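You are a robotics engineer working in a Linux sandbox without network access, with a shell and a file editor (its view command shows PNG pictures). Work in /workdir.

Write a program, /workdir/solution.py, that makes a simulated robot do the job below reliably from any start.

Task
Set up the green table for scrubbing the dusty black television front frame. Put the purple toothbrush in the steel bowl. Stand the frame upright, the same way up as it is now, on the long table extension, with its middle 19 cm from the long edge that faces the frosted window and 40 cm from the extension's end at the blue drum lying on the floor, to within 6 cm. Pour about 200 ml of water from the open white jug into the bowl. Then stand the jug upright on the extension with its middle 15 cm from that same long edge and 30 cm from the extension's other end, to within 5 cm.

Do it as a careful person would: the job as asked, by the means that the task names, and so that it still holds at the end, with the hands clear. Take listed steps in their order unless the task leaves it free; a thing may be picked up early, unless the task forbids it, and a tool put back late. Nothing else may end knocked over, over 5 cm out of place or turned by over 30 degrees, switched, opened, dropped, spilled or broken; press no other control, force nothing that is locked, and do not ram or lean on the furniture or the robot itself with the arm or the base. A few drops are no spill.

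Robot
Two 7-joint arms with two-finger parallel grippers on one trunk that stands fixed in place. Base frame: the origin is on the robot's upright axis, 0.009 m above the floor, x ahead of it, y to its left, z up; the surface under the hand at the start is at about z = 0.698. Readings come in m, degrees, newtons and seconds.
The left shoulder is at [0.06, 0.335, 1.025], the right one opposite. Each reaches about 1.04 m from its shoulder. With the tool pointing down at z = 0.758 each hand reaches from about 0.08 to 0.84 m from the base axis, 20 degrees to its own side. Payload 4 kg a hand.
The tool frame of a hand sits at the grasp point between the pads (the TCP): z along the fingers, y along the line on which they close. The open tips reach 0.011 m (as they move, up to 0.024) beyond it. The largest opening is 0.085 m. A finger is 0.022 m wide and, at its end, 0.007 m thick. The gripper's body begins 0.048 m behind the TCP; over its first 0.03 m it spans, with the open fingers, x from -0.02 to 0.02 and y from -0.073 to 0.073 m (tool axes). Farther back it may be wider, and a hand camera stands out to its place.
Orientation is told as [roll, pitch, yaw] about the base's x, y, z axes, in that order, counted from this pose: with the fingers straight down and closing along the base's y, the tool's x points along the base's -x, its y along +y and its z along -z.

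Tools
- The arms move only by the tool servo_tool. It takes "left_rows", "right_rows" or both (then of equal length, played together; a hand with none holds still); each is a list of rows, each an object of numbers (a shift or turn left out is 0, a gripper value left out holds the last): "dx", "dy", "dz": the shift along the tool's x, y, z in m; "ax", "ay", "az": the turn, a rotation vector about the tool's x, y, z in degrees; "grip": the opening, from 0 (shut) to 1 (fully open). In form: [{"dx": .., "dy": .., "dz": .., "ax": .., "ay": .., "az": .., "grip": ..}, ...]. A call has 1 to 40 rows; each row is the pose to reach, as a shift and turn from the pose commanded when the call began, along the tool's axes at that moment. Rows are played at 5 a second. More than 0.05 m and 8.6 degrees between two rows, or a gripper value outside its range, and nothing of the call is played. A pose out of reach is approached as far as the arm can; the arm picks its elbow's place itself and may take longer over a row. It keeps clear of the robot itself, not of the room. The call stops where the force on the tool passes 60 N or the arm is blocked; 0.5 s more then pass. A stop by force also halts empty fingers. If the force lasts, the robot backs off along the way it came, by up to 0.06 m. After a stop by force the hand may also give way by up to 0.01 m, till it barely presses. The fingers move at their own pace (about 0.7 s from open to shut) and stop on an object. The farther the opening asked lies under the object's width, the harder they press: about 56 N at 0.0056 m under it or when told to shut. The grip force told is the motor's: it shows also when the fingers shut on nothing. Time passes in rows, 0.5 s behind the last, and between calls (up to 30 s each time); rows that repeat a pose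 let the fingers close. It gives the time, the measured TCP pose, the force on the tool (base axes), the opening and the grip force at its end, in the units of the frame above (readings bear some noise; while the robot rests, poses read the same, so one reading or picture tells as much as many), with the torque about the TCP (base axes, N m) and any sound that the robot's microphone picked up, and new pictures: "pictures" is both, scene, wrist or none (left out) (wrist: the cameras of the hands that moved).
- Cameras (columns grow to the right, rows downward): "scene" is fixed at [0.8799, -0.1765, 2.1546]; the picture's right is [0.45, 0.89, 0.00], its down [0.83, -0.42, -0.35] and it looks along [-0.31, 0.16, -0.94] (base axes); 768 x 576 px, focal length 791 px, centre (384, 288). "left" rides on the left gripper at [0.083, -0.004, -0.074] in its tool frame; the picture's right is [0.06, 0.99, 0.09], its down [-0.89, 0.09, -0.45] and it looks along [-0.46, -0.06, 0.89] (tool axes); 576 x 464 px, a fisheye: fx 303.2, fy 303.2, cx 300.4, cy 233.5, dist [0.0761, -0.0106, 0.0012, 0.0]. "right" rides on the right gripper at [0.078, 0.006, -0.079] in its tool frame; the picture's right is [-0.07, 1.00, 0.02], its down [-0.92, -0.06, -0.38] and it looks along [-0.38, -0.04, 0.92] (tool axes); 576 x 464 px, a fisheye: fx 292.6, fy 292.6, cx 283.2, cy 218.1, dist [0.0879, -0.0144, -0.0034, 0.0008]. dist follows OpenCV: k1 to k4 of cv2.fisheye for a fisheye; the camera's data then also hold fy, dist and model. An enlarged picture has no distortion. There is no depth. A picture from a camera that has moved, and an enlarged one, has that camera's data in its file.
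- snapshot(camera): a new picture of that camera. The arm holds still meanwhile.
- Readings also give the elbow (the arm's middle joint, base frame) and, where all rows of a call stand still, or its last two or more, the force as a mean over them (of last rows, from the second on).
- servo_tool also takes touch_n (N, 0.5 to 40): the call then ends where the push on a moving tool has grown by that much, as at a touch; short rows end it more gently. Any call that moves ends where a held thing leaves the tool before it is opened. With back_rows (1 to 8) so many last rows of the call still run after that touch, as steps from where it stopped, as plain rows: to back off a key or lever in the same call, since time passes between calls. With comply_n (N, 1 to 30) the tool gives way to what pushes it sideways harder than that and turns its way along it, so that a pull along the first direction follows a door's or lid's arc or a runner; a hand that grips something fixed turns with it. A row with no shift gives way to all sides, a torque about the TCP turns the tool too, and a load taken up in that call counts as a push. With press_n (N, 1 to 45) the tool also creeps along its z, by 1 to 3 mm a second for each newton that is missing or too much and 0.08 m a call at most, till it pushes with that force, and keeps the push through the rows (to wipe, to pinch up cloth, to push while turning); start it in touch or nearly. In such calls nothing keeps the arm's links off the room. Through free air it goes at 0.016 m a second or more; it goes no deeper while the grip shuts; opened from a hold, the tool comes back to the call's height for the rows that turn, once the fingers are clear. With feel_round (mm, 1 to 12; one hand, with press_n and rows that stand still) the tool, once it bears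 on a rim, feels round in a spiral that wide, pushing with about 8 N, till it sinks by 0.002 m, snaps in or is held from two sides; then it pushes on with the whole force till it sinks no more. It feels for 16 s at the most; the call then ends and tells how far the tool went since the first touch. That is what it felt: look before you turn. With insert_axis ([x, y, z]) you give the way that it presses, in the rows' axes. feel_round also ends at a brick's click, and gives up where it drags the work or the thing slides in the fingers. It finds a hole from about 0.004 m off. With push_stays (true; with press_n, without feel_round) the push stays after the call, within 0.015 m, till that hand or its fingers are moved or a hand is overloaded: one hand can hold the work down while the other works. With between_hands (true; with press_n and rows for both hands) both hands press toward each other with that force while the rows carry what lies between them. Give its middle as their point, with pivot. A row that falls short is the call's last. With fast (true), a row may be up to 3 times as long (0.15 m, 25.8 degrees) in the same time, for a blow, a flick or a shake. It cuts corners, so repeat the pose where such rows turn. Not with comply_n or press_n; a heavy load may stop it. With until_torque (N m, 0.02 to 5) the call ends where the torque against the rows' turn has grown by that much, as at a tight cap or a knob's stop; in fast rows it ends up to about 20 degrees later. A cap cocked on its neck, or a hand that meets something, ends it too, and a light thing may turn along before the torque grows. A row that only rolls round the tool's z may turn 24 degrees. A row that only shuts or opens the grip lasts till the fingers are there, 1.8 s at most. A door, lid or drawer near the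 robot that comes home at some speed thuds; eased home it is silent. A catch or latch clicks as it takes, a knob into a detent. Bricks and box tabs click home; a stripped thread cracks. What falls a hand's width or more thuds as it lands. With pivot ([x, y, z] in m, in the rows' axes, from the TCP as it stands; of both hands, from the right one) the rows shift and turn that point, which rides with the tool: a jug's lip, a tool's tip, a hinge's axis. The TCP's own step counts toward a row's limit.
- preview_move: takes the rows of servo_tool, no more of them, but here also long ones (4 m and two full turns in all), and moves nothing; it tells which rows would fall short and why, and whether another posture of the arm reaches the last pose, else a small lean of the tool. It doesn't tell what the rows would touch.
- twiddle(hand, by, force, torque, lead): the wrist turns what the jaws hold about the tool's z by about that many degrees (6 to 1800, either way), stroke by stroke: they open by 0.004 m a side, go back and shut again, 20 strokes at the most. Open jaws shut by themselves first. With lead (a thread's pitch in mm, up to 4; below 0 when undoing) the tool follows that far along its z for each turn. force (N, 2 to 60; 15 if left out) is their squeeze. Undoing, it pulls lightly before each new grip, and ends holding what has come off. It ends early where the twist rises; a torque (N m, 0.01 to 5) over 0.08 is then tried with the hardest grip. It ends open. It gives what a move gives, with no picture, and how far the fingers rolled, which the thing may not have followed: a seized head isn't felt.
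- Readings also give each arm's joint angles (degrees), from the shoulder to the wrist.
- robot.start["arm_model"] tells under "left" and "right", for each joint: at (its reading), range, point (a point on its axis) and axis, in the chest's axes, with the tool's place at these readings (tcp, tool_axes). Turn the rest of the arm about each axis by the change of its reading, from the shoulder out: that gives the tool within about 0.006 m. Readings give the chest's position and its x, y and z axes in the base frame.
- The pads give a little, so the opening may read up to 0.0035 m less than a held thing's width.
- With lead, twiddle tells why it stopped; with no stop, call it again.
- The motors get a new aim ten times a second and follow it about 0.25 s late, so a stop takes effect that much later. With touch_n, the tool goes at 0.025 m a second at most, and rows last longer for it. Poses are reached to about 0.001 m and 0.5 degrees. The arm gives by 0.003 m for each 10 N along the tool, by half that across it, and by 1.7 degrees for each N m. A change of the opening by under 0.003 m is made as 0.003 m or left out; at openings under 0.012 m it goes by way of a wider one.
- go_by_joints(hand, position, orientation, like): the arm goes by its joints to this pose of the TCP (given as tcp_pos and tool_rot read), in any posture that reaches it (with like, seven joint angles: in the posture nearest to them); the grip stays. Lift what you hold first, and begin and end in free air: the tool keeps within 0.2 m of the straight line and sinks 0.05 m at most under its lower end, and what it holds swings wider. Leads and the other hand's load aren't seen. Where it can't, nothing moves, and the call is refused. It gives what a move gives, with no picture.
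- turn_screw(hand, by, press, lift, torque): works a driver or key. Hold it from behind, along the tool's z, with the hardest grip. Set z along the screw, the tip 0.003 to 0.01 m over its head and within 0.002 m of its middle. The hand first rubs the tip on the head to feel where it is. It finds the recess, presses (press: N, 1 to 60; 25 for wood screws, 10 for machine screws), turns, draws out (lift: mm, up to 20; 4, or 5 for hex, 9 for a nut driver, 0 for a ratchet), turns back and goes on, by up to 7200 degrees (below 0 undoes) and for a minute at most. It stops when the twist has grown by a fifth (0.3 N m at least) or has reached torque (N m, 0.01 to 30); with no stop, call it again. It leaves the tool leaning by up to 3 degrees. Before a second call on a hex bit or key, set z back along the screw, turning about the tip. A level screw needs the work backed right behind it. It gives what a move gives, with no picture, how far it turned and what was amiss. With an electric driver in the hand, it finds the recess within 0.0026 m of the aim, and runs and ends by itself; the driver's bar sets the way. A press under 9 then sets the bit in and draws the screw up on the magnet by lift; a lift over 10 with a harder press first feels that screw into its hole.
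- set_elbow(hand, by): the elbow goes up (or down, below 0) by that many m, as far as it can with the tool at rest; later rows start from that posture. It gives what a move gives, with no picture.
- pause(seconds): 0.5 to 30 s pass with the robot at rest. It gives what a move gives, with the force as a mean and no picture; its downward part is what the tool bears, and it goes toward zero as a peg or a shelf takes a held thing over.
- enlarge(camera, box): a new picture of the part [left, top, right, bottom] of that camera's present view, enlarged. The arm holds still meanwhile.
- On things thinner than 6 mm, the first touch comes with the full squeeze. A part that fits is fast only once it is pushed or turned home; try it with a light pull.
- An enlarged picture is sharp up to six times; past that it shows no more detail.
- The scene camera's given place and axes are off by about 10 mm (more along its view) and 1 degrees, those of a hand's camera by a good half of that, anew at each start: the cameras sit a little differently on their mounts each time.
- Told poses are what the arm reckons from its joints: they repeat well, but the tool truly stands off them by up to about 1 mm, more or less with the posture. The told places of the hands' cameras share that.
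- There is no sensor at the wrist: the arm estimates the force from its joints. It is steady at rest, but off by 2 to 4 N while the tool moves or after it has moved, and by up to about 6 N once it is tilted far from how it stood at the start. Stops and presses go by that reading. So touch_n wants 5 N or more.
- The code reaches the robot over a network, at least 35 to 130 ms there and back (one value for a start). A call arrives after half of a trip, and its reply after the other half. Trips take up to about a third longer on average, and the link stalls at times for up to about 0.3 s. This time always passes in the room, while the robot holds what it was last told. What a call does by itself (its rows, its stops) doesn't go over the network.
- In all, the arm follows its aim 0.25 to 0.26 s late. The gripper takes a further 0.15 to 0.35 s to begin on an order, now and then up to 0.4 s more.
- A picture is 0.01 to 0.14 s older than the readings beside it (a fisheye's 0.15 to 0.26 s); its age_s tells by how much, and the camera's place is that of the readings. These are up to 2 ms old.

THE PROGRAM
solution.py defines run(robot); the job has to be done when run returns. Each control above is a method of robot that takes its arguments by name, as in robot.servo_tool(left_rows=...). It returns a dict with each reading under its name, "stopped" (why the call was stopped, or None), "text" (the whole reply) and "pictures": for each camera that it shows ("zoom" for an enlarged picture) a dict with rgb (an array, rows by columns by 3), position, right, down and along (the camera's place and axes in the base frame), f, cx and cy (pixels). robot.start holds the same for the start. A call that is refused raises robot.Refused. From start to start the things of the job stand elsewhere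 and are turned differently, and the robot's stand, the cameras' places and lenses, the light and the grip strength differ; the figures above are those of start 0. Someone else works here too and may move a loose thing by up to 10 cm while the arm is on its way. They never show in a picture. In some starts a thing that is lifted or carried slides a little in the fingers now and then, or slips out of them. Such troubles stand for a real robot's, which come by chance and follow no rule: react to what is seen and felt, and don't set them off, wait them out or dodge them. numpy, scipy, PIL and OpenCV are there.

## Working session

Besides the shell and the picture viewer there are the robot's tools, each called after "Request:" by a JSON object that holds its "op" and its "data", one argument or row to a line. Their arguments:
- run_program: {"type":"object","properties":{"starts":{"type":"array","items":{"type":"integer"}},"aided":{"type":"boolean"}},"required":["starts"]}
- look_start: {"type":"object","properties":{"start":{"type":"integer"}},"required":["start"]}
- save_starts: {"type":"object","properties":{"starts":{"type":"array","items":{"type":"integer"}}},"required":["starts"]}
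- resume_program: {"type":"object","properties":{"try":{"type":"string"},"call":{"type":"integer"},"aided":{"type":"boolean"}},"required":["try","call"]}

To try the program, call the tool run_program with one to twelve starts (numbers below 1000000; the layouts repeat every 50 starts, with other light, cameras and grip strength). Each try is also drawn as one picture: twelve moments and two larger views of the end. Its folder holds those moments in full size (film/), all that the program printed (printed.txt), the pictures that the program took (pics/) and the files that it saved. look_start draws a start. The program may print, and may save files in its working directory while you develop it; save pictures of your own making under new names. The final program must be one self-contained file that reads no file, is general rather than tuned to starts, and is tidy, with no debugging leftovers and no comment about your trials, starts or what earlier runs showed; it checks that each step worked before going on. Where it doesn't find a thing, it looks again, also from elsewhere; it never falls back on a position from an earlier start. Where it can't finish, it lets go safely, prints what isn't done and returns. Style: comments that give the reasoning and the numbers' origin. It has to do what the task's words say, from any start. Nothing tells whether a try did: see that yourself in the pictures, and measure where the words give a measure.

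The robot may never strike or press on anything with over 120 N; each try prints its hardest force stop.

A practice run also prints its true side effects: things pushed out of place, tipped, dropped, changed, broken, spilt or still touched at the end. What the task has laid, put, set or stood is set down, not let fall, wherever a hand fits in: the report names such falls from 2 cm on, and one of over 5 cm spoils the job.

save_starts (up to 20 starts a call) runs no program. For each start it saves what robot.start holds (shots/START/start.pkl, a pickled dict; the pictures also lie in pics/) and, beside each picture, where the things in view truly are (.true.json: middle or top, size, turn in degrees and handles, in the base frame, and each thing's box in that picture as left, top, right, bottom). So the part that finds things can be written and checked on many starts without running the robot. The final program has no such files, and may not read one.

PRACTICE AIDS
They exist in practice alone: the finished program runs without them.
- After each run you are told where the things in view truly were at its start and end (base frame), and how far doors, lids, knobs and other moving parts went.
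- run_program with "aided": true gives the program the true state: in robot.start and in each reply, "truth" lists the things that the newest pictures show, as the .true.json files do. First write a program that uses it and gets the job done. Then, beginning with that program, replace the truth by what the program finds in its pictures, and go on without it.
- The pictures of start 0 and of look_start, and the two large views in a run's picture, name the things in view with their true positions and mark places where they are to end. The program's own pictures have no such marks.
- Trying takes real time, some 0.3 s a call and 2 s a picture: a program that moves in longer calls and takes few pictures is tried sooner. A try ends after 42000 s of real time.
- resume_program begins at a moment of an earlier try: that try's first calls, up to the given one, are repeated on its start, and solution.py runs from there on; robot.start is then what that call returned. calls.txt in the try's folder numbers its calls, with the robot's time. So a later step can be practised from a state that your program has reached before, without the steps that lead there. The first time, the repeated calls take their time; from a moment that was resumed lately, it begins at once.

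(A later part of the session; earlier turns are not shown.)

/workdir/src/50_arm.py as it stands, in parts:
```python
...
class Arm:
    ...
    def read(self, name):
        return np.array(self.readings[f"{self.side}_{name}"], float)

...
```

```bash
cd /workdir && cat src/80_pour.py src/90_run.py dev/trace.py
```

```text
# --------------------------------------------------------------------------------------
# The jug
# --------------------------------------------------------------------------------------

WATER, NEWTONS_PER_ML = 200, 0.00981
LIP = np.array([-MOUTH_RADIUS, 0, MOUTH_Z])
DRY_TILT, STEEPEST = 60, 122  # filled to its shoulder it would begin to run; it is all but empty
ARC = 7                       # places on the way round the bowl


def jug_goal(bench):
    return bench.extension.spot(0.15, 0.30, drum_end=False)


def neck_grasps(bench, jug):
    """From above, with the tips at the neck's foot. The jug hangs plumb and turns any way."""
    for roll in range(0, 360, 45):
        pose = jug.point([0, 0, 0.238]) + tip_reach(2 * MOUTH_RADIUS) * Z, tool_axes(-Z, heading(roll))
        yield 0, bench.right, pose


def handle_grasps(bench, jug):
    """Level and at a slant, with one finger through the handle and the bar at the pads' middle.

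    Taken from straight behind, the jug would tip in the fingers, which only hold that turn by
    friction. At a slant it bears against the pads' edges. More than 62 degrees would bring
    the inner finger within a centimetre of the jug's wall.
    """
    for slant in (62, -62):
        fingers = turn(Z, jug.yaw + slant) @ turn(Y, -2) @ -X  # dead level has no one roll and yaw
        bar = jug.point([HANDLE_X, 0, 0.176])
        yield 0, bench.right, (bar - 0.005 * fingers, tool_axes(fingers, np.cross(fingers, Z)))


def round_the_bowl(bench, jug, foot, yaw):
    """Upright places from the jug's to another one, on an arc that keeps off the bowl."""
    middle = bench.things[BOWL].foot
    a, b = flat(jug.foot - middle), flat(foot - middle)
    bearings = yaw_of(a) + np.linspace(0, wrap(yaw_of(b) - yaw_of(a)), ARC)
    radii = np.linspace(np.linalg.norm(a), np.linalg.norm(b), ARC)
    radii[1:-1] = np.maximum(radii[1:-1], 0.23)  # the brush's end, the jug's corner and 2 cm
    yaws = jug.yaw + np.linspace(0, wrap(yaw - jug.yaw), ARC)
    return [bench.upright(middle + radius * heading(bearing), yaw, CARRY)
            for radius, bearing, yaw in zip(radii, bearings, yaws)]


def routes_to(places):
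    """The routes that stand the jug in one of the places (foot, yaw)."""
    def routes(bench, jug):
        for (foot, yaw), turn_late in itertools.product(places, (False, True)):
            route = round_the_bowl(bench, jug, foot, jug.yaw if turn_late else yaw)
            route.append(bench.upright(foot, yaw, CARRY))
            yield abs(wrap(yaw - jug.yaw)) / 360 + turn_late / 10 + shortage(bench.room(jug, route), 0.04), route

    return routes


def by_the_neck(routes):
    return Handling(JUG, neck_grasps, routes, FULL_OPENING, (0.03, 0.055))


def shift_jug(bench, routes):
    hold = Hold(bench, by_the_neck(routes))
    hold.take()
    hold.carry(*hold.route(routes), angle=5)
    hold.set_down()


def tilted(bench, jug, yaws, tilt):
    """The jug's pose at a tilt of the pour. Its handle swings from one yaw to the other before
    any water runs, which keeps the wrist within reach.

    The lip comes in and down as far as the jug's face lets it: 2.5 cm off the table and
    1.7 cm off the brush's end, wherever on the rim that lies.
    """
    tilts = [0, 20, 45, 70, 90, 130]
    back = np.interp(tilt, tilts, [0.21, 0.15, 0.085, 0.04, 0.03, 0.02])
    high = np.interp(tilt, tilts, [0.279, 0.29, 0.268, 0.226, 0.193, 0.14])
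    yaw = np.interp(tilt, [0, DRY_TILT], yaws)
    spin = turn(Z, yaw) @ turn(Y, -tilt)
    lip = bench.things[BOWL].foot + jug.scale * (back * heading(yaw) + high * Z)
    return lip - jug.scale * spin @ LIP, spin


def pouring_routes(bench, jug):
    """To the bowl, through the whole tilt and back; best from over the extension. The yaws
    span what the right arm reaches with the one slant at the handle and with the other."""
    table = bench.extension
    for yaws in [*itertools.product((-140, -155), range(-210, -149, 10)),
                 *itertools.product([-65], range(-75, 1, 15))]:
        tilts = [tilted(bench, jug, yaws, tilt) for tilt in (0, 20, 45, DRY_TILT, 90, STEEPEST)]
        route = round_the_bowl(bench, jug, tilts[0][0], yaws[0]) + tilts[1:]
        overhang = np.clip((table.depth(tilts[0][0]) + 0.07 - table.width) / 0.02, 0, 3)
        crowding = shortage(bench.room(jug, route), 0.03)
        yield abs(yaws[1] - yaws[0]) / 100 + overhang + crowding, route + tilts[-2::-1]


POURING = Handling(JUG, handle_grasps, pouring_routes, 0.048, (0.017, 0.032))


def ready_jug(bench):
    """Turn the jug's handle to the hand first, if that makes the pour clearly easier."""
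    jug, table = bench.find(JUG), bench.extension
    least, best = POURING.plan(bench, jug)[0], None
    feet = [jug.foot + (depth - table.depth(jug.foot)) * table.across + run * table.along
            for depth in (0.11, 0.15, 0.2) for run in (0, -0.05, -0.1, -0.3)]
    for foot in sorted(feet, key=lambda foot: np.linalg.norm(foot - jug.foot)):
        effort = 1.5 + np.linalg.norm(foot - jug.foot) / 0.2
        # Its final place comes only after the pour.
        if effort + 1 > least or np.linalg.norm(foot - jug_goal(bench)) < 0.07:
            continue
        for yaw in (-135, -20):
            cost = effort + POURING.plan(bench, jug.at(bench.upright(foot, yaw)))[0]
            if cost < least:
                cost += by_the_neck(routes_to([(foot, yaw)])).plan(bench, jug)[0] / 2
            if cost < least:
                least, best = cost, (foot, yaw)
    if best:
        shift_jug(bench, routes_to([best]))


def first_tilt(jug, volume):
    """The steepest tilt at which so many millilitres still fit into the jug under its lip."""
    cells = box(*(np.arange(low + 0.0025, high, 0.005)
                  for low, high in zip(JUG.corners.min(0), JUG.corners.max(0))))
    cells = cells[JUG.distance(cells) < -0.001] - LIP
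    return max((tilt for tilt in range(DRY_TILT, STEEPEST)
                if (0.5 * jug.scale) ** 3 * np.sum(cells @ turn(Y, -tilt)[2] < 0) > volume),
               default=DRY_TILT)


def run_off(curve, seconds):
    """Water that stands over the lip runs off ever more slowly: curve = (ml in all, seconds)."""
    return curve[0] * (1 - np.exp(-np.asarray(seconds) / curve[1]))


def fit_run_off(times, weights):
    """The curve that fits the readings, which are good to 1.5 ml; its time is 4 s give or take 1.

    The first reading often, and the second seldom, is from before the arm has settled: they
    are left out where that gains more than its price.
    """
    def misfit(curve, first):
        off = (run_off(curve, times) - weights)[first:]
        return np.r_[(off - off.mean()) / 1.5, curve[1] - 4]

    fits = [least_squares(misfit, (50, 4), args=(first,), bounds=((-np.inf, 2.5), (np.inf, 7)))
            for first in range(3)]
    return fits[np.argmin([fit.cost + price for fit, price in zip(fits, (0, 2, 6))])].x


def let_run(bench, hold):
    """Hold the jug still and count what runs out, until it is enough or clearly won't be.
    Gives the millilitres that would yet run out at this tilt.

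    Each move shifts the force reading by about 1 N, which is 100 ml. So only changes at rest
    count, and the fitted curve fills in the moments of moving.
    """
    # The last row was half done 0.6 s before the reply, and the arm is 0.25 s late.
    since = bench.readings["clock"] - 0.35
    before, times, weights = bench.poured, [], []
    while True:
        hold.arm.call("pause", seconds=0.5)
        hold.check()
        times.append(bench.readings["clock"] - 0.25 - since)
        weights.append(hold.arm.read("mean force")[2] / NEWTONS_PER_ML)
        if len(times) in (3, 4) and np.ptp(weights[-3:]) < 3:
            return 0
        if len(times) >= 6:
            curve = fit_run_off(times, weights)
            gone = max(0, run_off(curve, times[-1] + 0.7))  # by then the next move has taken effect
            bench.poured = before + gone
            if bench.poured > WATER - 3 or before + curve[0] < WATER + 5 or times[-1] > 15:
                return max(0, curve[0] - gone)


def measure_out(bench, hold, yaws):
    """Tilt on in steps. A degree lets out up to 55 ml, so even the step that passes the onset
    unawares can't pour too much; after it the steps aim a little over what is still wanted."""
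    # The jug holds less than it weighs; 100 ml more allow for the error of weighing.
    volume = (hold.empty_force - hold.arm.read("ft_force"))[2] / NEWTONS_PER_ML + 100
    tilt, further = DRY_TILT, first_tilt(hold.thing, volume) - DRY_TILT
    while bench.poured < WATER - 12:
        if tilt + further > STEEPEST:
            raise Trouble("no more water runs from the jug")
        rows = np.linspace(tilt, tilt + further, int(further / 2.6) + 2)[1:]
        hold.carry(*[tilted(bench, hold.lying, yaws, row) for row in rows], step=0.03, angle=5)
        tilt += further
        to_come = let_run(bench, hold)
        further = np.clip((1.15 * (WATER - bench.poured) - to_come) / 55, 0.4, 2.5)


def pour_water(bench):
    ready_jug(bench)
    hold = Hold(bench, POURING)
    hold.take()
    for _ in range(4):
        hold.resight()
        route = hold.route(pouring_routes)
        yaws = np.unwrap([hold.lying.at(route[i]).yaw for i in (ARC - 1, ARC + 2)], period=360)
        hold.carry(*route[:ARC])
        if hold.others_moved() > 0.015:
            continue
        hold.resight()
        bowl, upright = bench.things[BOWL], len(hold.trail)
        hold.carry(*[tilted(bench, hold.lying, yaws, tilt) for tilt in range(0, DRY_TILT + 1, 5)], step=0.03, angle=4)
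        hold.resight()
        if bench.spot(BOWL, bench.views()) and bench.things[BOWL].apart(bowl) < 0.015:
            break
        hold.retrace(upright)
    else:
        raise Trouble("the bowl isn't seen under the jug's mouth")
    measure_out(bench, hold, yaws)
    hold.retrace(upright, step=0.03, angle=8)
    hold.resight()
    hold.others_moved()
    hold.carry(*hold.route(ending_routes))
    hold.set_down()


def water_is_poured(bench):
    return bench.poured > 0.9 * WATER


def ending_routes(bench, jug):
    """To its place, or 2 cm beside that if the bowl has come too near it."""
    away = unit(jug_goal(bench) - bench.things[BOWL].foot)
    for swing, dodge in itertools.product(range(-90, 91, 15), (0, 0.02)):
        route = round_the_bowl(bench, jug, jug_goal(bench) + dodge * away, jug.yaw + swing)
        yield abs(swing) / 100 + dodge / 0.02 + shortage(bench.room(jug, route), 0.03), route


def place_jug(bench):
    shift_jug(bench, ending_routes)


def jug_is_placed(bench):
    """Within the 5 cm asked, less 2 cm for the errors of measuring."""
    return np.linalg.norm(bench.find(JUG).foot - jug_goal(bench)) < 0.03


# --------------------------------------------------------------------------------------
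# The job
# --------------------------------------------------------------------------------------

STEPS = [  # what is to be done, how to tell that it is, and how to do it
    ("measure the table", lambda bench: bench.extension is not None, Bench.survey),
    ("put the toothbrush in the bowl", brush_is_in_bowl, put_brush_in_bowl),
    ("stand the frame in its place", frame_is_placed, stand_frame),
    ("pour the water", water_is_poured, pour_water),
    ("stand the jug in its place", jug_is_placed, place_jug),
]
MOST_TRIES = 5


def run(robot):
    """Always do the first step that isn't seen to be done, so that all still hold at the end."""
    bench = Bench(robot)
    tries = [0] * len(STEPS)
    step = 0
    while tries[step] <= MOST_TRIES:
        try:
            if bench.extension:
                bench.clear_hands()
            for step, (_, is_done, do) in enumerate(STEPS):
                if not is_done(bench):
                    break
            else:
                print(f"All is done; about {bench.poured:.0f} ml are in the bowl.")
                return
            if tries[step] < MOST_TRIES:
                do(bench)
        except Trouble as trouble:
            print(f"While trying to {STEPS[step][0]}: {trouble}.")
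        tries[step] += 1
    print("Not done, or not seen to be done: " + "; ".join(name for name, _, _ in STEPS[step:]) + ".")


# ---- development tracing (not part of the final program)
import pickle as _pickle, traceback as _tb, time as _time
np.set_printoptions(suppress=True, linewidth=220, precision=4)
_run = run
def run(robot):
    log = open("log.txt", "w"); times = open("times.txt", "w"); kept = []; truth = {}; state = {"n": 0, "clock": 0}
    def note(*a): print("%3d %5.1f" % (state["n"], state["clock"]), *a, file=log, flush=True)
    globals()["note"] = note
    def take_truth(o):
        t = o.get("truth")
        if t:
            for x in (t.get("things", t) if isinstance(t, dict) else t): truth[x["name"].split()[-1]] = dict(x, n=state["n"])
    take_truth(robot.start)
    class Proxy:
        start, Refused = robot.start, robot.Refused
        def __getattr__(self, name):
            def f(**kw):
                state["n"] += 1; t_call = _time.time()
                try: o = getattr(robot, name)(**kw)
                except robot.Refused as e:
                    note("REFUSED", name, e); raise
                print(state["n"], name, "%.2f %.1f" % (o.get("clock", state["clock"]) - state["clock"], _time.time() - t_call), file=times, flush=True)
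                state["clock"] = o.get("clock", state["clock"]); take_truth(o)
                side = kw.get("hand") or ("left" if "left_rows" in kw else "right")
                if name in ("snapshot", "enlarge"):
                    p = dict(list(o["pictures"].values())[0]); p["rgb"] = cv2.imencode(".png", np.asarray(p["rgb"], np.uint8))[1]
                    kept.append(dict(n=state["n"], pic=p, cam=kw["camera"], o=state.get("o"), truth=dict(truth), held=(lambda h: h and (h.shape.name, h.thing.pose, h.thing.scale))(state["bench"].hold), things={t.shape.name: (t.pose, t.scale) for t in state["bench"].things.values()}))
                else:
                    state["o"] = {k: v for k, v in o.items() if k not in ("pictures", "text", "truth")}
                    odd = [l[:150] for l in o["text"].splitlines() if any(w in l for w in ("reach", "sound", "heard", "thud"))]
                    note(name[:5], side[0], len(kw.get(side + "_rows", "")), o[side + "_tcp_pos"], "F", o[side + "_ft_force"], "w", o[side + "_gripper_width"], o[side + "_gripper_force"],
                         np.round(o[side + "_joint angles"]).astype(int), ("STOP " + o["stopped"]) if o["stopped"] else "", *odd)
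                    if name == "pause" and state.get("since"):
                        note("FF", o["clock"], np.degrees(np.arccos(state["bench"].hold.thing.pose[1][2, 2])).round(), o["right_mean force"][2], state["since"])
                return o
            return f
    spot, choose, init, _settle = Bench.spot, Bench.choose, Bench.__init__, settle
    def settle_(c, v):
        t, m = _settle(c, v); state["match"] = m; return t, m
    globals()["settle"] = settle_
    def err(t):
        T = truth.get(t.shape.name.split()[-1])
        if not T: return ""
        c = t.point([0, 0, T["size"][2] / 2 / t.scale])
        return "err %s yaw %.1f tilt %s (n%d)" % (np.round(1000 * (c - T["centre"])), 0 if t.shape.round else wrap(t.yaw - T["yaw"]), "%s/%.0f" % (T["tilt"], np.degrees(np.arccos(min(1, t.pose[1][2, 2])))), T["n"])
    globals()["err"] = err
    def spot_(self, shape, views, anywhere=False):
        state["match"] = 0; t0 = _time.process_time(); r = spot(self, shape, views, anywhere); t = self.things.get(shape)
        note("SPOT", shape.name, r, "m%.2f" % state["match"], *([t.foot[:2], "%.1f s%.3f" % (t.yaw, t.scale), err(t)] if t else []), "%.1fs" % (_time.process_time() - t0)); return r
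    def choose_(self, ways, *a, **k):
        c, w, q = r = choose(self, ways, *a, **k); note("WAY", "%.2f" % c, *([w[1].side, q.round()] if w else [])); return r
    def init_(self, r): init(self, r); state["bench"] = self
    Bench.spot, Bench.choose, Bench.__init__ = spot_, choose_, init_
    _refine, _let_run, _resight = refine, let_run, Hold.resight
    def refine_(*a, **k):
        t, m = _refine(*a, **k); state["match"] = max(m, state.get("match", 0)); return t, m
    def resight_(self):
        state["match"] = 0; was = err(self.thing); r = _resight(self); note("RESIGHT %.2f" % state["match"], "was", was, "now", err(self.thing)); return r
    def let_run_(bench, hold):
        state["since"] = bench.readings["clock"] - 0.35
        try: r = _let_run(bench, hold)
        finally: state["since"] = None
        note("POURED %.0f to come %.0f" % (bench.poured, r)); return r
    globals().update(refine=refine_, let_run=let_run_); Hold.resight = resight_
    def trouble(self, *a): note("TROUBLE", *a); Exception.__init__(self, *a)
    Trouble.__init__ = trouble
    t_start = _time.time()
    try: _run(Proxy())
    except Exception: print(_tb.format_exc()[-900:])
    b = state["bench"]; note("REAL %.0f s, cpu %.0f s" % (_time.time() - t_start, _time.process_time()))
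    _pickle.dump(dict(views=kept, z=b.z, errors=b.errors, colours=b.colours, ext=b.extension and vars(b.extension)), open("trace.pkl", "wb"))
```

Request:
{"op": "run_program", "data": {
  "starts": [57,60,61,77,52,73],
  "aided": true
}}

```text
start 57: the program ran to its end; ended at 687 s after 473 calls; force stops 0; side effects: none; picture: runs/023_start57/film.png
truly, at the start (base frame, m): purple toothbrush middle [0.803, 0.094, 0.719], turned 26.0 degrees; wash bowl middle [0.661, -0.099, 0.755], turned 8.0 degrees; television front frame middle [0.786, 0.315, 0.873], turned -69.0 degrees; table extension top [0.494, 0.009, 0.711], turned -88.0 degrees; water jug middle [0.397, -0.165, 0.843], turned -93.0 degrees
truly, at the end (base frame, m): purple toothbrush middle [0.803, 0.094, 0.719], turned 26.0 degrees; wash bowl middle [0.661, -0.099, 0.755], turned 8.0 degrees; television front frame middle [0.786, 0.315, 0.873], turned -69.0 degrees; table extension top [0.494, 0.009, 0.711], turned -88.0 degrees; water jug middle [0.477, -0.334, 0.843], turned -168.0 degrees
weighed 230 ml (sd 0.59 0.56), meter 204
All is done; about 204 ml are in the bowl.

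start 60: the program ran to its end; ended at 509 s after 326 calls; force stops 0; side effects: none; picture: runs/023_start60/film.png
truly, at the start (base frame, m): purple toothbrush middle [0.731, 0.068, 0.732], turned 26.0 degrees; wash bowl middle [0.544, -0.142, 0.769], turned -176.0 degrees; television front frame middle [0.715, 0.292, 0.889], turned -70.0 degrees; table extension top [0.416, -0.015, 0.724], turned -88.0 degrees; water jug middle [0.307, -0.243, 0.858], turned -74.0 degrees
truly, at the end (base frame, m): purple toothbrush middle [0.731, 0.068, 0.732], turned 26.0 degrees; wash bowl middle [0.544, -0.142, 0.769], turned -176.0 degrees; television front frame middle [0.715, 0.292, 0.889], turned -70.0 degrees; table extension top [0.416, -0.015, 0.724], turned -88.0 degrees; water jug middle [0.389, -0.366, 0.858], turned -127.0 degrees
While trying to pour the water: the right arm's move was refused: row 1 steps farther than a row can; nothing moved.
All is done; about 199 ml are in the bowl.

start 61: the program ran to its end; ended at 671 s after 454 calls; force stops 0; side effects: none; picture: runs/023_start61/film.png
truly, at the start (base frame, m): purple toothbrush middle [0.761, 0.128, 0.713], turned 29.0 degrees; wash bowl middle [0.624, -0.065, 0.75], turned -85.0 degrees; television front frame middle [0.731, 0.346, 0.867], turned -66.0 degrees; table extension top [0.458, 0.027, 0.706], turned -85.0 degrees; water jug middle [0.373, -0.13, 0.837], turned 78.0 degrees
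truly, at the end (base frame, m): purple toothbrush middle [0.761, 0.128, 0.713], turned 29.0 degrees; wash bowl middle [0.624, -0.065, 0.75], turned -85.0 degrees; television front frame middle [0.731, 0.346, 0.867], turned -66.0 degrees; table extension top [0.458, 0.027, 0.706], turned -85.0 degrees; water jug middle [0.452, -0.313, 0.837], turned -154.0 degrees
weighed 145 ml (sd 0.89 1.04), meter 213
All is done; about 213 ml are in the bowl.

start 77: the program ran to its end; ended at 683 s after 457 calls; force stops 0; side effects: none; picture: runs/023_start77/film.png
truly, at the start (base frame, m): purple toothbrush middle [0.802, 0.026, 0.721], turned 21.0 degrees; wash bowl middle [0.691, -0.192, 0.758], turned 177.0 degrees; television front frame middle [0.805, 0.251, 0.878], turned -74.0 degrees; table extension top [0.482, -0.031, 0.713], turned -93.0 degrees; water jug middle [0.422, -0.153, 0.847], turned -61.0 degrees
truly, at the end (base frame, m): purple toothbrush middle [0.802, 0.026, 0.721], turned 21.0 degrees; wash bowl middle [0.691, -0.192, 0.758], turned 177.0 degrees; television front frame middle [0.805, 0.251, 0.878], turned -74.0 degrees; table extension top [0.482, -0.031, 0.713], turned -93.0 degrees; water jug middle [0.423, -0.377, 0.847], turned -154.0 degrees
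weighed 219 ml (sd 0.73 0.69), meter 214
All is done; about 214 ml are in the bowl.

start 52: the program ran to its end; ended at 704 s after 464 calls; force stops 0; side effects: none; picture: runs/023_start52/film.png
truly, at the start (base frame, m): purple toothbrush middle [0.779, -0.037, 0.726], turned 20.0 degrees; wash bowl middle [0.619, -0.242, 0.763], turned -94.0 degrees; television front frame middle [0.783, 0.188, 0.883], turned -75.0 degrees; table extension top [0.458, -0.092, 0.718], turned -94.0 degrees; water jug middle [0.342, -0.182, 0.852], turned -92.0 degrees
truly, at the end (base frame, m): purple toothbrush middle [0.779, -0.037, 0.726], turned 20.0 degrees; wash bowl middle [0.619, -0.242, 0.763], turned -94.0 degrees; television front frame middle [0.783, 0.188, 0.883], turned -75.0 degrees; table extension top [0.458, -0.092, 0.718], turned -94.0 degrees; water jug middle [0.398, -0.433, 0.852], turned -170.0 degrees
weighed 171 ml (sd 0.67 0.63), meter 199
All is done; about 199 ml are in the bowl.

start 73: the program ran to its end; ended at 775 s after 493 calls; force stops 0; side effects: none; picture: runs/023_start73/film.png
truly, at the start (base frame, m): purple toothbrush middle [0.773, -0.064, 0.72], turned 21.0 degrees; wash bowl middle [0.577, -0.254, 0.757], turned 100.0 degrees; television front frame middle [0.776, 0.157, 0.875], turned -74.0 degrees; table extension top [0.457, -0.121, 0.713], turned -93.0 degrees; water jug middle [0.369, -0.293, 0.845], turned -93.0 degrees
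truly, at the end (base frame, m): purple toothbrush middle [0.773, -0.064, 0.72], turned 21.0 degrees; wash bowl middle [0.577, -0.254, 0.757], turned 100.0 degrees; television front frame middle [0.776, 0.157, 0.875], turned -74.0 degrees; table extension top [0.457, -0.121, 0.713], turned -93.0 degrees; water jug middle [0.407, -0.457, 0.845], turned 166.0 degrees
While trying to pour the water: the right arm stopped: stopped in row 2 (right hand): the held thing left the tool; the commanded pose is now the measured one.
weighed 194 ml (sd 1.04 1.08), meter 208
All is done; about 208 ml are in the bowl.
```

```bash
cd /workdir && grep -n -B8 -A6 REFUSED runs/023_start60/log.txt | cut -c1-220; cat dev/level.py; python3 dev/level.py 023
```

```text
320-279 421.1 pause r 0 [0.5048, -0.1592, 0.9968] F [0.1, -1.8, -13.9] w 0.0269 88.4 [-27  64 -43  69 -28  94 -14] 
321-279 421.1 FF 421.1 111.0 -14.14 415.34999999999997
322-280 422.1 pause r 0 [0.5048, -0.1592, 0.9968] F [-0.1, -1.6, -14.0] w 0.0269 88.8 [-27  64 -43  69 -28  94 -14] 
323-280 422.1 FF 422.1 111.0 -14.02 415.34999999999997
324-280 422.1 POURED 199 to come 32
325-281 427.1 servo r 21 [0.392, -0.1748, 1.019] F [1.4, 0.9, -12.8] w 0.0269 88.8 [-62  45 -67 115 -28  54  44] 
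326-282 428.6 servo r 4 [0.3968, -0.1762, 1.0227] F [-0.3, -1.5, -12.7] w 0.0269 88.8 [-57  46 -62 109 -27  62  36] 
327-283 435.2 pause r 0 [0.397, -0.1763, 1.0227] F [-0.7, 0.2, -13.2] w 0.0269 88.2 [-56  46 -62 109 -27  62  36] 
328:284 435.2 REFUSED servo_tool row 1 steps farther than a row can; nothing moved
329-284 435.2 TROUBLE the right arm's move was refused: row 1 steps farther than a row can; nothing moved
330-285 442.4 servo r 33 [0.2977, -0.3009, 0.9509] F [0.9, -0.1, -13.8] w 0.0269 89.2 [-74  77 -72 108   3  80  91] 
331-286 446.1 servo r 28 [0.298, -0.3004, 0.93] F [1.1, -1.3, -8.7] w 0.0269 88.2 [-74  79 -70 108   5  78  92] STOP stopped in row 15 (right hand): the force on the tool changed by as much as was asked; the commanded po
332-287 448.4 servo r 3 [0.299, -0.3007, 0.9289] F [1.0, -1.0, -4.9] w 0.0476 0.1 [-74  79 -70 107   5  79  92] 
333-288 450.2 servo r 6 [0.3328, -0.3803, 0.9513] F [0.4, -0.8, -5.3] w 0.0476 0.0 [-74  78 -71  92   4  95  93] 
334-289 451.1 go_by l 0 [0.394, 0.6086, 1.2199] F [1.2, 2.2, 0.0] w 0.0851 0.1 [-39  15   1  57   0 103   0] 
exec(open('dev/lib.py').read())
from scipy.interpolate import PchipInterpolator
ims=[]
for f in sorted(glob.glob('runs/%s*/trace.pkl'%sys.argv[1])):
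    D=pickle.load(open(f,'rb')); views=[]
    for k in (D['views'][-3],D['views'][-1]):
        p=dict(k['pic']); p['rgb']=cv2.imdecode(p['rgb'],1); v=View(p,k['cam'],k['o']); v.correct(D['errors'][v.camera]); v.free[:]=1; views.append(v)
    b=Thing(BOWL,*k['things']['bowl']); b,m=refine(b,views,standing,3)
    # each view gets its own small slide so that the bowl's own rings fit it exactly
    bs=[refine(b,[v],lambda t,x:t.at(shifted(t.pose,np.r_[x,0])),2,(0.0015,0.0007))[0] for v in views]
    R,Zs=np.arange(.055,.082,.0004),np.arange(.008,.04,.0004); S=np.zeros((len(R),len(Zs)))
    for v,t in zip(views,bs):
        F=field_for(v,t,0.0006)
        for i,r in enumerate(R):
            for j,z in enumerate(Zs):
                px=v.pixels(t.point(circle(r,z,120))); run=np.roll(px,-1,0)-np.roll(px,1,0); a=2*np.arctan2(run[:,0],-run[:,1])
                S[i,j]+=np.vdot(sample(F,px),np.c_[np.cos(a),np.sin(a)])/240
    i,j=np.unravel_index(S.argmax(),S.shape); r,z=R[i],Zs[j]
    zz=np.linspace(.002,z,100); cone=np.interp(zz,[.002,z],[.043,r]); bul=.043+(r-.043)*((zz-.002)/(z-.002))**.5
    print(f[5:-10],'s%.3f r %.4f z %.4f score %.2f'%(b.scale,r,z,S.max()),'ml cone %.0f, rounded %.0f'%tuple(1e6*b.scale**3*np.pi*np.trapezoid(q**2,zz) for q in (cone,bul)))
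    v,t=views[1],bs[1]; im=np.ascontiguousarray(v.rgb[...,::-1].astype(np.uint8))
    for q in v.pixels(t.point(np.vstack([circle(r,z,24),circle(.043,.002,24),circle(.092,.09,24)]))): cv2.circle(im,tuple(int(x) for x in q.round()),2,(0,0,255),-1)
    ims.append(cv2.resize(im,(450,450),interpolation=cv2.INTER_AREA))
cv2.imwrite('/tmp/a.png',np.hstack(ims[1:4]))
023_start52 s0.997 r 0.0646 z 0.0264 score 0.59 ml cone 223, rounded 252
023_start57 s0.993 r 0.0662 z 0.0312 score 0.71 ml cone 271, rounded 309
023_start60 s1.004 r 0.0662 z 0.0280 score 0.66 ml cone 250, rounded 285
023_start61 s0.985 r 0.0646 z 0.0252 score 0.53 ml cone 204, rounded 231
023_start73 s0.989 r 0.0642 z 0.0244 score 0.38 ml cone 198, rounded 224
023_start77 s1.041 r 0.0634 z 0.0132 score 0.48 ml cone 114, rounded 128
```

```bash
cd /workdir && python3 - <<'E'
import numpy as np,re
for s in (57,61,77,52,73):
    L=open(f'runs/023_start{s}/log.txt').read().splitlines()
    print('==',s)
    for l in L:
        if 'WEIGH' in l:
            v=np.array(l.split('WEIGH')[1].split(),float)
            print(len(v), v.mean().round(3), v.std().round(2), [v[i:i+40].mean().round(2) for i in range(0,160,40)], [v[i::4].mean().round(2) for i in range(4)], 'ac',[np.corrcoef(v[k:],v[:-k])[0,1].round(2) for k in (1,2,4,8)])
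        if 'POURED' in l: print(l)
E
grep -n -B6 -A12 "held thing left" runs/023_start73/log.txt | cut -c1-230 | head -40
```

```text
== 57
160 -10.042 0.59 [np.float64(-10.36), np.float64(-10.06), np.float64(-9.98), np.float64(-9.76)] [np.float64(-10.04), np.float64(-10.05), np.float64(-10.08), np.float64(-9.99)] ac [np.float64(0.24), np.float64(0.18), np.float64(0.08), np.float64(0.04)]
234 365.3 POURED 0 to come 0
239 370.4 POURED 0 to come 0
244 375.4 POURED 0 to come 0
251 382.6 POURED 0 to come 0
256 387.6 POURED 0 to come 0
263 394.8 POURED 7 to come 1
270 402.0 POURED 84 to come 17
277 409.2 POURED 184 to come 16
282 414.3 POURED 184 to come 0
289 421.5 POURED 204 to come 5
160 -7.782 0.56 [np.float64(-8.03), np.float64(-7.87), np.float64(-7.63), np.float64(-7.61)] [np.float64(-7.87), np.float64(-7.72), np.float64(-7.73), np.float64(-7.8)] ac [np.float64(0.16), np.float64(0.05), np.float64(-0.04), np.float64(0.17)]
== 61
160 -8.053 0.89 [np.float64(-8.02), np.float64(-8.13), np.float64(-8.04), np.float64(-8.03)] [np.float64(-7.94), np.float64(-8.09), np.float64(-8.04), np.float64(-8.15)] ac [np.float64(0.36), np.float64(0.16), np.float64(-0.1), np.float64(-0.02)]
235 367.9 POURED 0 to come 0
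242 375.0 POURED 0 to come 0
249 382.4 POURED 7 to come 1
253 386.3 POURED 7 to come 0
257 391.0 POURED 7 to come 0
264 398.1 POURED 62 to come 15
271 405.3 POURED 213 to come 42
160 -6.632 1.04 [np.float64(-6.87), np.float64(-6.15), np.float64(-6.66), np.float64(-6.85)] [np.float64(-6.57), np.float64(-6.64), np.float64(-6.54), np.float64(-6.78)] ac [np.float64(0.46), np.float64(0.23), np.float64(0.06), np.float64(-0.12)]
== 77
160 -9.948 0.73 [np.float64(-9.76), np.float64(-9.93), np.float64(-10.01), np.float64(-10.1)] [np.float64(-10.0), np.float64(-9.85), np.float64(-9.87), np.float64(-10.08)] ac [np.float64(0.25), np.float64(0.01), np.float64(-0.04), np.float64(-0.08)]
238 376.9 POURED 7 to come 1
242 381.0 POURED 7 to come 0
246 385.1 POURED 7 to come 0
253 393.2 POURED 36 to come 8
260 400.7 POURED 132 to come 27
267 408.2 POURED 172 to come 10
274 415.6 POURED 214 to come 10
160 -7.797 0.69 [np.float64(-7.48), np.float64(-7.88), np.float64(-7.82), np.float64(-8.02)] [np.float64(-7.8), np.float64(-7.82), np.float64(-7.77), np.float64(-7.8)] ac [np.float64(0.28), np.float64(0.09), np.float64(0.08), np.float64(0.01)]
== 52
160 -6.538 0.67 [np.float64(-6.67), np.float64(-6.58), np.float64(-6.58), np.float64(-6.32)] [np.float64(-6.48), np.float64(-6.58), np.float64(-6.5), np.float64(-6.59)] ac [np.float64(0.03), np.float64(0.01), np.float64(-0.08), np.float64(-0.12)]
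237 382.6 POURED 2 to come 0
244 390.2 POURED 2 to come 0
248 394.4 POURED 2 to come 0
252 398.6 POURED 2 to come 0
259 406.3 POURED 19 to come 3
266 413.9 POURED 73 to come 16
273 421.8 POURED 183 to come 15
280 429.5 POURED 199 to come 3
160 -4.864 0.63 [np.float64(-4.75), np.float64(-4.8), np.float64(-4.9), np.float64(-5.0)] [np.float64(-4.94), np.float64(-4.88), np.float64(-4.84), np.float64(-4.8)] ac [np.float64(0.01), np.float64(0.25), np.float64(0.15), np.float64(0.03)]
== 73
160 -9.446 1.04 [np.float64(-9.42), np.float64(-9.47), np.float64(-9.48), np.float64(-9.41)] [np.float64(-9.43), np.float64(-9.58), np.float64(-9.45), np.float64(-9.32)] ac [np.float64(0.09), np.float64(-0.02), np.float64(-0.02), np.float64(0.04)]
264 450.6 POURED 0 to come 0
268 454.8 POURED 0 to come 0
272 459.0 POURED 0 to come 0
276 463.2 POURED 0 to come 0
280 467.6 POURED 0 to come 0
284 472.0 POURED 0 to come 0
289 477.4 POURED 0 to come 0
296 484.9 POURED 42 to come 11
303 492.7 POURED 138 to come 10
310 500.3 POURED 208 to come 16
160 -7.541 1.08 [np.float64(-7.72), np.float64(-7.88), np.float64(-7.62), np.float64(-6.94)] [np.float64(-7.45), np.float64(-7.53), np.float64(-7.69), np.float64(-7.49)] ac [np.float64(0.32), np.float64(0.07), np.float64(-0.03), np.float64(0.11)]
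54- 44 107.5 SPOT television frame True m0.46 [0.7758 0.1579] -74.4 s0.979 err [-0.  1.  1.] yaw -0.4 tilt 0/0 (n44) 0.9s
55- 45 110.8 servo r 3 [0.3693, -0.2934, 1.0596] F [-0.6, -1.0, 1.1] w 0.0852 0.1 [120 -41  67 105  37  93  33] 
56- 46 112.6 servo r 6 [0.369, -0.2929, 0.9697] F [-2.3, 0.9, -0.2] w 0.0852 0.0 [123 -45  75 117  44  81  27] 
57- 47 114.9 servo r 3 [0.3687, -0.2927, 0.9724] F [-0.4, 1.4, 6.1] w 0.0428 28.2 [123 -45  75 117  44  81  28] 
58- 48 116.7 servo r 6 [0.37, -0.2927, 0.9985] F [0.0, -1.2, 9.5] w 0.0412 3.7 [122 -44  72 114  41  84  30] 
59- 48 116.7 WAY 1.26 right [122. -43.  72. 113.  41.  84.  30.]
60: 49 118.1 servo r 14 [0.3687, -0.2923, 1.0005] F [-1.4, 1.1, 0.6] w 0.0 19.8 [122 -43  72 113  41  84  29] STOP stopped in row 2 (right hand): the held thing left the tool; the commanded pose is now the measured one
61: 49 118.1 TROUBLE the right arm stopped: stopped in row 2 (right hand): the held thing left the tool; the commanded pose is now the measured one
62- 50 120.1 servo r 3 [0.3687, -0.2926, 1.0002] F [0.5, 1.5, 0.0] w 0.0852 0.0 [122 -43  73 113  41  84  29] 
63- 51 122.1 servo r 7 [0.3683, -0.2929, 1.091] F [-1.8, 0.5, -0.8] w 0.0852 0.1 [119 -39  65 100  34  97  34] 
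64- 52 124.9 go_by r 0 [0.3549, -0.3703, 1.1992] F [-2.5, 0.5, -0.6] w 0.0852 0.1 [ 76 -24  49  89  24  98  28] 
65- 53 127.5 go_by r 0 [0.3553, -0.406, 1.2547] F [-1.0, -0.5, -1.0] w 0.0852 0.0 [ 37 -12  31  78  16 100  18] 
66- 54 130.0 go_by r 0 [0.3906, -0.4723, 1.2546] F [-2.0, 0.0, 1.7] w 0.0852 0.0 [  7   1  24  68   8 101   9] 
67- 55 132.8 go_by r 0 [0.3937, -0.609, 1.2199] F [1.7, 1.0, 0.7] w 0.0852 0.1 [-40  15   1  57   0 103   0] 
68- 58 132.8 SPOT jug True m0.58 [ 0.3884 -0.2924] -93.8 s0.991 err [0. 1. 1.] yaw 0.2 tilt 0/0 (n58) 0.6s
69- 58 132.8 WAY inf
70- 58 132.8 WAY 1.10 right [-77.  94. -70.  79.   7. 102. 111.]
71- 58 132.8 WAY 1.32 right [123. -42.  70. 102.  39.  94.  34.]
72- 58 132.8 WAY 5.47 right [-71.  98. -77.  72.   7.  95. 104.]
73- 58 132.8 WAY inf
```

```bash
cd /workdir && grep -n RESIGHT runs/023_start*/log.txt | cut -c1-200; echo; for f in runs/023_start*/log.txt runs/022_start*/log.txt; do echo $f; grep -E " w 0.0(3[5-9]|4[0-5])" $f | head -5 | cut -c1-130; done
```

```text
runs/023_start52/log.txt:60: 62 125.9 RESIGHT 0.45 was err [-0.  1.  2.] yaw -0.4 tilt 1/0 (n59) now err [1. 1. 0.] yaw -0.0 tilt 1/0 (n62)
runs/023_start52/log.txt:65: 66 130.9 RESIGHT 0.50 was err [ 1. -0.  0.] yaw -0.6 tilt 0/1 (n66) now err [1. 1. 0.] yaw 0.8 tilt 0/1 (n66)
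runs/023_start52/log.txt:67: 70 139.2 RESIGHT 0.43 was err [ 0.  2. -1.] yaw 2.7 tilt 60/60 (n67) now err [1. 1. 0.] yaw 2.5 tilt 60/60 (n70)
runs/023_start52/log.txt:494:446 674.3 RESIGHT 0.51 was err [ 1. -2. -0.] yaw 0.3 tilt 2/1 (n443) now err [0. 2. 0.] yaw 1.4 tilt 2/3 (n446)
runs/023_start57/log.txt:60: 62 124.7 RESIGHT 0.49 was err [-8. 15.  6.] yaw 7.6 tilt 9/0 (n59) now err [0. 1. 1.] yaw -0.5 tilt 9/9 (n62)
runs/023_start57/log.txt:65: 66 128.7 RESIGHT 0.43 was err [-2. 11.  3.] yaw 4.0 tilt 6/0 (n66) now err [ 0. -0. -0.] yaw 0.5 tilt 6/6 (n66)
runs/023_start57/log.txt:67: 70 136.8 RESIGHT 0.40 was err [-1.  2. -0.] yaw 3.5 tilt 59/59 (n67) now err [-1. -0.  2.] yaw 3.0 tilt 59/60 (n70)
runs/023_start57/log.txt:513:456 657.2 RESIGHT 0.48 was err [-3. -2. -1.] yaw 4.1 tilt 7/1 (n453) now err [-1. -1.  1.] yaw 0.4 tilt 7/9 (n456)
runs/023_start60/log.txt:65: 67 137.3 RESIGHT 0.52 was err [-1. -1.  0.] yaw 0.1 tilt 0/0 (n64) now err [ 1. -0.  0.] yaw 0.7 tilt 0/1 (n67)
runs/023_start60/log.txt:70: 71 140.9 RESIGHT 0.50 was err [1. 2. 3.] yaw 0.8 tilt 3/0 (n71) now err [ 1.  0. -0.] yaw 0.6 tilt 3/2 (n71)
runs/023_start60/log.txt:72: 75 148.7 RESIGHT 0.49 was err [-16.  -9.  13.] yaw 6.8 tilt 38/59 (n72) now err [ 0. -0.  0.] yaw 1.5 tilt 38/38 (n75)
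runs/023_start61/log.txt:60: 62 128.0 RESIGHT 0.46 was err [-0. -0.  1.] yaw -0.4 tilt 0/0 (n59) now err [-1.  0.  2.] yaw -0.4 tilt 0/1 (n62)
runs/023_start61/log.txt:65: 66 132.4 RESIGHT 0.44 was err [ 0. -1.  2.] yaw -1.0 tilt 1/0 (n66) now err [-0. -2.  2.] yaw 0.2 tilt 1/2 (n66)
runs/023_start61/log.txt:67: 70 140.4 RESIGHT 0.42 was err [ 1. -0.  3.] yaw 1.0 tilt 61/60 (n67) now err [-1.  1.  6.] yaw -0.2 tilt 61/61 (n70)
runs/023_start61/log.txt:476:437 640.8 RESIGHT 0.43 was err [-4. -4.  1.] yaw -2.0 tilt 2/0 (n434) now err [-1. -2.  2.] yaw 0.8 tilt 2/3 (n437)
runs/023_start73/log.txt:120: 91 197.9 RESIGHT 0.51 was err [-0.  3.  4.] yaw 1.0 tilt 3/0 (n88) now err [0. 1. 2.] yaw 0.3 tilt 3/3 (n91)
runs/023_start73/log.txt:125: 95 202.8 RESIGHT 0.50 was err [-2. 13.  4.] yaw 6.9 tilt 7/0 (n95) now err [1. 1. 1.] yaw 0.7 tilt 7/7 (n95)
runs/023_start73/log.txt:127: 99 211.2 RESIGHT 0.43 was err [2. 1. 2.] yaw 4.5 tilt 58/60 (n96) now err [2. 1. 2.] yaw 1.3 tilt 59/60 (n99)
runs/023_start73/log.txt:557:477 746.7 RESIGHT 0.50 was err [-5. -1.  3.] yaw 13.1 tilt 8/0 (n474) now err [0. 1. 1.] yaw 0.6 tilt 8/9 (n477)
runs/023_start77/log.txt:61: 63 129.1 RESIGHT 0.50 was err [-0.  1. -1.] yaw 0.7 tilt 0/0 (n60) now err [ 0.  1. -1.] yaw 1.0 tilt 0/1 (n63)
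runs/023_start77/log.txt:66: 67 134.3 RESIGHT 0.46 was err [ 0.  0. -1.] yaw 1.0 tilt 0/0 (n67) now err [ 0.  1. -0.] yaw -0.4 tilt 0/1 (n67)
runs/023_start77/log.txt:68: 71 142.3 RESIGHT 0.43 was err [ 1.  1. -0.] yaw 0.1 tilt 60/60 (n68) now err [0. 1. 4.] yaw -0.2 tilt 60/57 (n71)
runs/023_start77/log.txt:481:440 654.2 RESIGHT 0.44 was err [-4. -2.  1.] yaw -1.1 tilt 3/1 (n437) now err [-0.  1.  0.] yaw -1.6 tilt 3/3 (n440)

runs/023_start52/log.txt
 42  93.8 servo r 3 [0.3421, -0.182, 0.9822] F [-0.9, 1.3, 5.5] w 0.0413 38.3 [-32  26 -82 110  27  69  73] 
 43  95.7 servo r 6 [0.3423, -0.182, 1.0057] F [0.0, -0.3, -8.1] w 0.0409 38.0 [-36  24 -85 108  25  72  76] 
 44  99.1 servo r 14 [0.3792, -0.1828, 1.0072] F [0.6, -0.3, -7.4] w 0.0409 38.0 [-27  20 -67 103  19  70  45] 
 45 103.6 servo r 28 [0.3797, -0.1828, 0.9824] F [0.7, 0.2, -5.0] w 0.0409 37.4 [-25  22 -65 106  21  67  43] STOP stopped in row 
runs/023_start57/log.txt
 42  92.7 servo r 3 [0.3971, -0.1665, 0.9699] F [-1.3, 0.0, 2.5] w 0.0443 20.5 [ -6  18 -41 104  13  62  50] 
 43  94.4 servo r 6 [0.3974, -0.1662, 0.994] F [0.3, -0.4, -10.7] w 0.0418 19.1 [ -6  17 -41 102  12  66  51] 
 44  97.8 servo r 14 [0.424, -0.1643, 0.9948] F [-0.7, -0.1, -8.9] w 0.0418 18.9 [  1  18 -31  97  10  67  14] 
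 45 101.9 servo r 28 [0.4238, -0.1652, 0.9726] F [-0.5, -0.5, -8.6] w 0.0418 19.0 [  1  20 -30 100  10  64  13] STOP stopped in ro
runs/023_start60/log.txt
 44  97.4 servo r 3 [0.3077, -0.2437, 0.9898] F [-2.4, -0.1, 12.3] w 0.0407 86.4 [127 -42  65 121  38  81  15] 
 45  99.2 servo r 6 [0.3083, -0.2448, 1.0107] F [-0.4, -0.8, -11.4] w 0.0405 85.8 [126 -41  63 118  36  85  17] 
 46 103.8 servo r 20 [0.3419, -0.24, 1.0144] F [0.0, -0.3, -10.7] w 0.0405 85.8 [119 -24  78 114  25  73 -20] 
 47 108.0 servo r 28 [0.3419, -0.2406, 0.9909] F [0.6, -0.7, -10.5] w 0.0405 85.5 [121 -24  82 117  26  69 -20] STOP stopped in ro
307 479.8 servo r 3 [0.3292, -0.2236, 0.9872] F [0.1, -2.0, 2.9] w 0.0416 86.2 [118 -13  88 118  14  63  52] 
runs/023_start61/log.txt
 42  93.1 servo r 3 [0.3718, -0.1306, 0.9653] F [-2.5, 1.9, 1.3] w 0.0416 69.7 [-100  -27 -109  105  -27   68    0] 
 43  94.9 servo r 6 [0.3717, -0.1304, 0.9899] F [-0.3, -1.4, -7.8] w 0.0405 79.6 [ -99  -25 -108  102  -25   71   -2] 
 44 101.9 servo r 32 [0.3933, -0.1319, 0.9899] F [0.1, -2.0, -10.6] w 0.0405 78.6 [-125  -16 -143  101  -12   66  132] 
 45 106.1 servo r 28 [0.3935, -0.1324, 0.9663] F [-0.2, 0.0, -8.5] w 0.0405 78.3 [-125  -18 -143  104  -13   62  134] STOP stopped
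runs/023_start73/log.txt
 47 114.9 servo r 3 [0.3687, -0.2927, 0.9724] F [-0.4, 1.4, 6.1] w 0.0428 28.2 [123 -45  75 117  44  81  28] 
 48 116.7 servo r 6 [0.37, -0.2927, 0.9985] F [0.0, -1.2, 9.5] w 0.0412 3.7 [122 -44  72 114  41  84  30] 
 69 158.2 servo r 3 [0.3881, -0.2924, 0.9722] F [-1.2, 1.4, 7.2] w 0.0428 27.5 [125 -45  78 114  44  81  30] 
 70 160.0 servo r 6 [0.3884, -0.2931, 0.996] F [-1.3, -1.0, -9.7] w 0.0416 24.7 [124 -44  76 111  42  84  32] 
 71 163.7 servo r 15 [0.3743, -0.2921, 0.9975] F [-1.5, 1.4, -9.0] w 0.0416 24.7 [117 -31  82 113  32  74   4] 
runs/023_start77/log.txt
 42  93.6 servo r 3 [0.4232, -0.1504, 0.9784] F [-2.9, 1.3, 8.7] w 0.042 47.0 [ 16  17 -13 100   5  63  59] 
 43  95.4 servo r 6 [0.4238, -0.1517, 0.9984] F [-1.5, -0.5, -11.3] w 0.042 47.3 [ 16  16 -13  97   4  67  60] 
 44 100.0 servo r 20 [0.4355, -0.1502, 1.0033] F [-0.4, -1.0, -8.8] w 0.042 46.6 [25 17 -1 94  1 69 -9] 
 45 104.5 servo r 28 [0.435, -0.1495, 0.9784] F [-0.4, 0.2, -7.8] w 0.042 47.3 [ 27  18   1  97   0  64 -10] STOP stopped in row 1
runs/022_start57/log.txt
 92 177.2 servo r 3 [0.396, -0.1661, 0.9697] F [-0.6, 0.5, -0.6] w 0.0454 20.6 [ -6  18 -40 105  13  62  50] 
 93 179.0 servo r 6 [0.3957, -0.1666, 0.9944] F [-0.7, 1.3, -9.7] w 0.0418 19.7 [ -6  16 -41 102  12  66  52] 
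 94 182.5 servo r 14 [0.4246, -0.1642, 0.995] F [-1.0, -0.6, -9.3] w 0.0418 20.3 [  1  18 -31  98  10  67  14] 
 95 186.6 servo r 29 [0.4242, -0.1646, 0.9732] F [0.4, -0.5, -8.9] w 0.0418 20.3 [  1  20 -31 100  11  64  12] STOP stopped in row
runs/022_start60/log.txt
 94 191.8 servo r 3 [0.3074, -0.2416, 0.9901] F [-0.5, -1.6, 7.8] w 0.0407 82.9 [127 -41  65 121  38  81  15] 
 95 193.3 servo r 5 [0.3083, -0.2423, 1.0129] F [-0.5, -0.4, -11.7] w 0.0407 82.9 [126 -41  63 118  36  85  16] 
 96 197.9 servo r 20 [0.3432, -0.29, 1.0139] F [-0.7, 1.1, -11.3] w 0.0405 81.6 [109 -29  73 115  29  76 -17] 
 97 202.1 servo r 28 [0.344, -0.2895, 0.991] F [-0.7, -0.3, -11.0] w 0.0405 82.2 [112 -29  77 118  30  72 -17] STOP stopped in row
runs/022_start61/log.txt
 92 184.6 servo r 3 [0.3719, -0.1311, 0.9651] F [-0.8, 1.2, 9.6] w 0.0421 70.8 [-100  -27 -109  105  -28   68    0] 
 93 186.3 servo r 6 [0.3717, -0.1327, 0.9862] F [-0.4, -1.0, -9.2] w 0.0407 77.2 [ -99  -26 -107  103  -26   71   -2] 
 94 193.3 servo r 32 [0.3947, -0.1307, 0.9905] F [0.5, 0.9, -9.8] w 0.0407 77.5 [-124  -17 -143  100  -12   66  131] 
 95 197.5 servo r 29 [0.3945, -0.1309, 0.9666] F [1.2, -0.4, -7.8] w 0.0407 76.8 [-124  -19 -142  103  -13   62  133] STOP stopped
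runs/022_start66/log.txt
116 213.4 servo r 3 [0.4156, -0.1945, 0.959] F [-2.0, -0.3, 6.6] w 0.0416 64.2 [-10  20 -40 104  14  61  53] 
117 215.2 servo r 6 [0.4148, -0.195, 0.98] F [-0.1, -0.7, -9.6] w 0.0413 59.2 [-11  18 -41 102  13  64  54] 
118 218.5 servo r 14 [0.4116, -0.1903, 0.9846] F [0.5, -0.6, -9.2] w 0.0413 60.0 [-16  20 -50 102  17  66  89] 
119 222.8 servo r 29 [0.4116, -0.1905, 0.9603] F [-0.4, 0.4, -7.7] w 0.0408 57.7 [-15  22 -49 104  19  63  87] STOP stopped in row
runs/022_start68/log.txt
 90 183.2 servo r 3 [0.4559, -0.1249, 0.9781] F [-1.6, -1.6, 9.2] w 0.0421 35.5 [ 18  23 -12  92   5  66  58] 
 91 185.0 servo r 6 [0.4564, -0.1255, 0.9997] F [0.1, -0.7, -12.1] w 0.0421 34.7 [ 18  22 -13  89   5  70  58] 
 92 188.4 servo r 14 [0.4663, -0.1206, 1.0024] F [0.7, -1.9, -11.9] w 0.0421 34.8 [ 12  24 -23  86   9  72 101] 
 93 192.3 servo r 28 [0.4668, -0.1205, 0.98] F [-0.1, -0.9, -8.4] w 0.0421 34.3 [ 12  26 -23  88  10  68 101] STOP stopped in row 
runs/022_start77/log.txt
 90 177.1 servo r 3 [0.4233, -0.1519, 0.9783] F [-3.0, 1.3, 8.7] w 0.042 43.2 [ 16  17 -13 100   5  63  60] 
 91 178.9 servo r 6 [0.4226, -0.1528, 0.9982] F [-0.9, 1.2, -10.3] w 0.042 42.6 [ 16  16 -13  97   4  68  60] 
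 92 183.6 servo r 20 [0.4354, -0.1497, 1.0025] F [-1.8, 0.1, -9.8] w 0.042 42.3 [25 17 -1 94  1 69 -9] 
 93 188.1 servo r 28 [0.4355, -0.1496, 0.9785] F [0.3, -0.4, -8.6] w 0.042 42.7 [ 25  18  -1  97   1  64 -10] STOP stopped in row 
```

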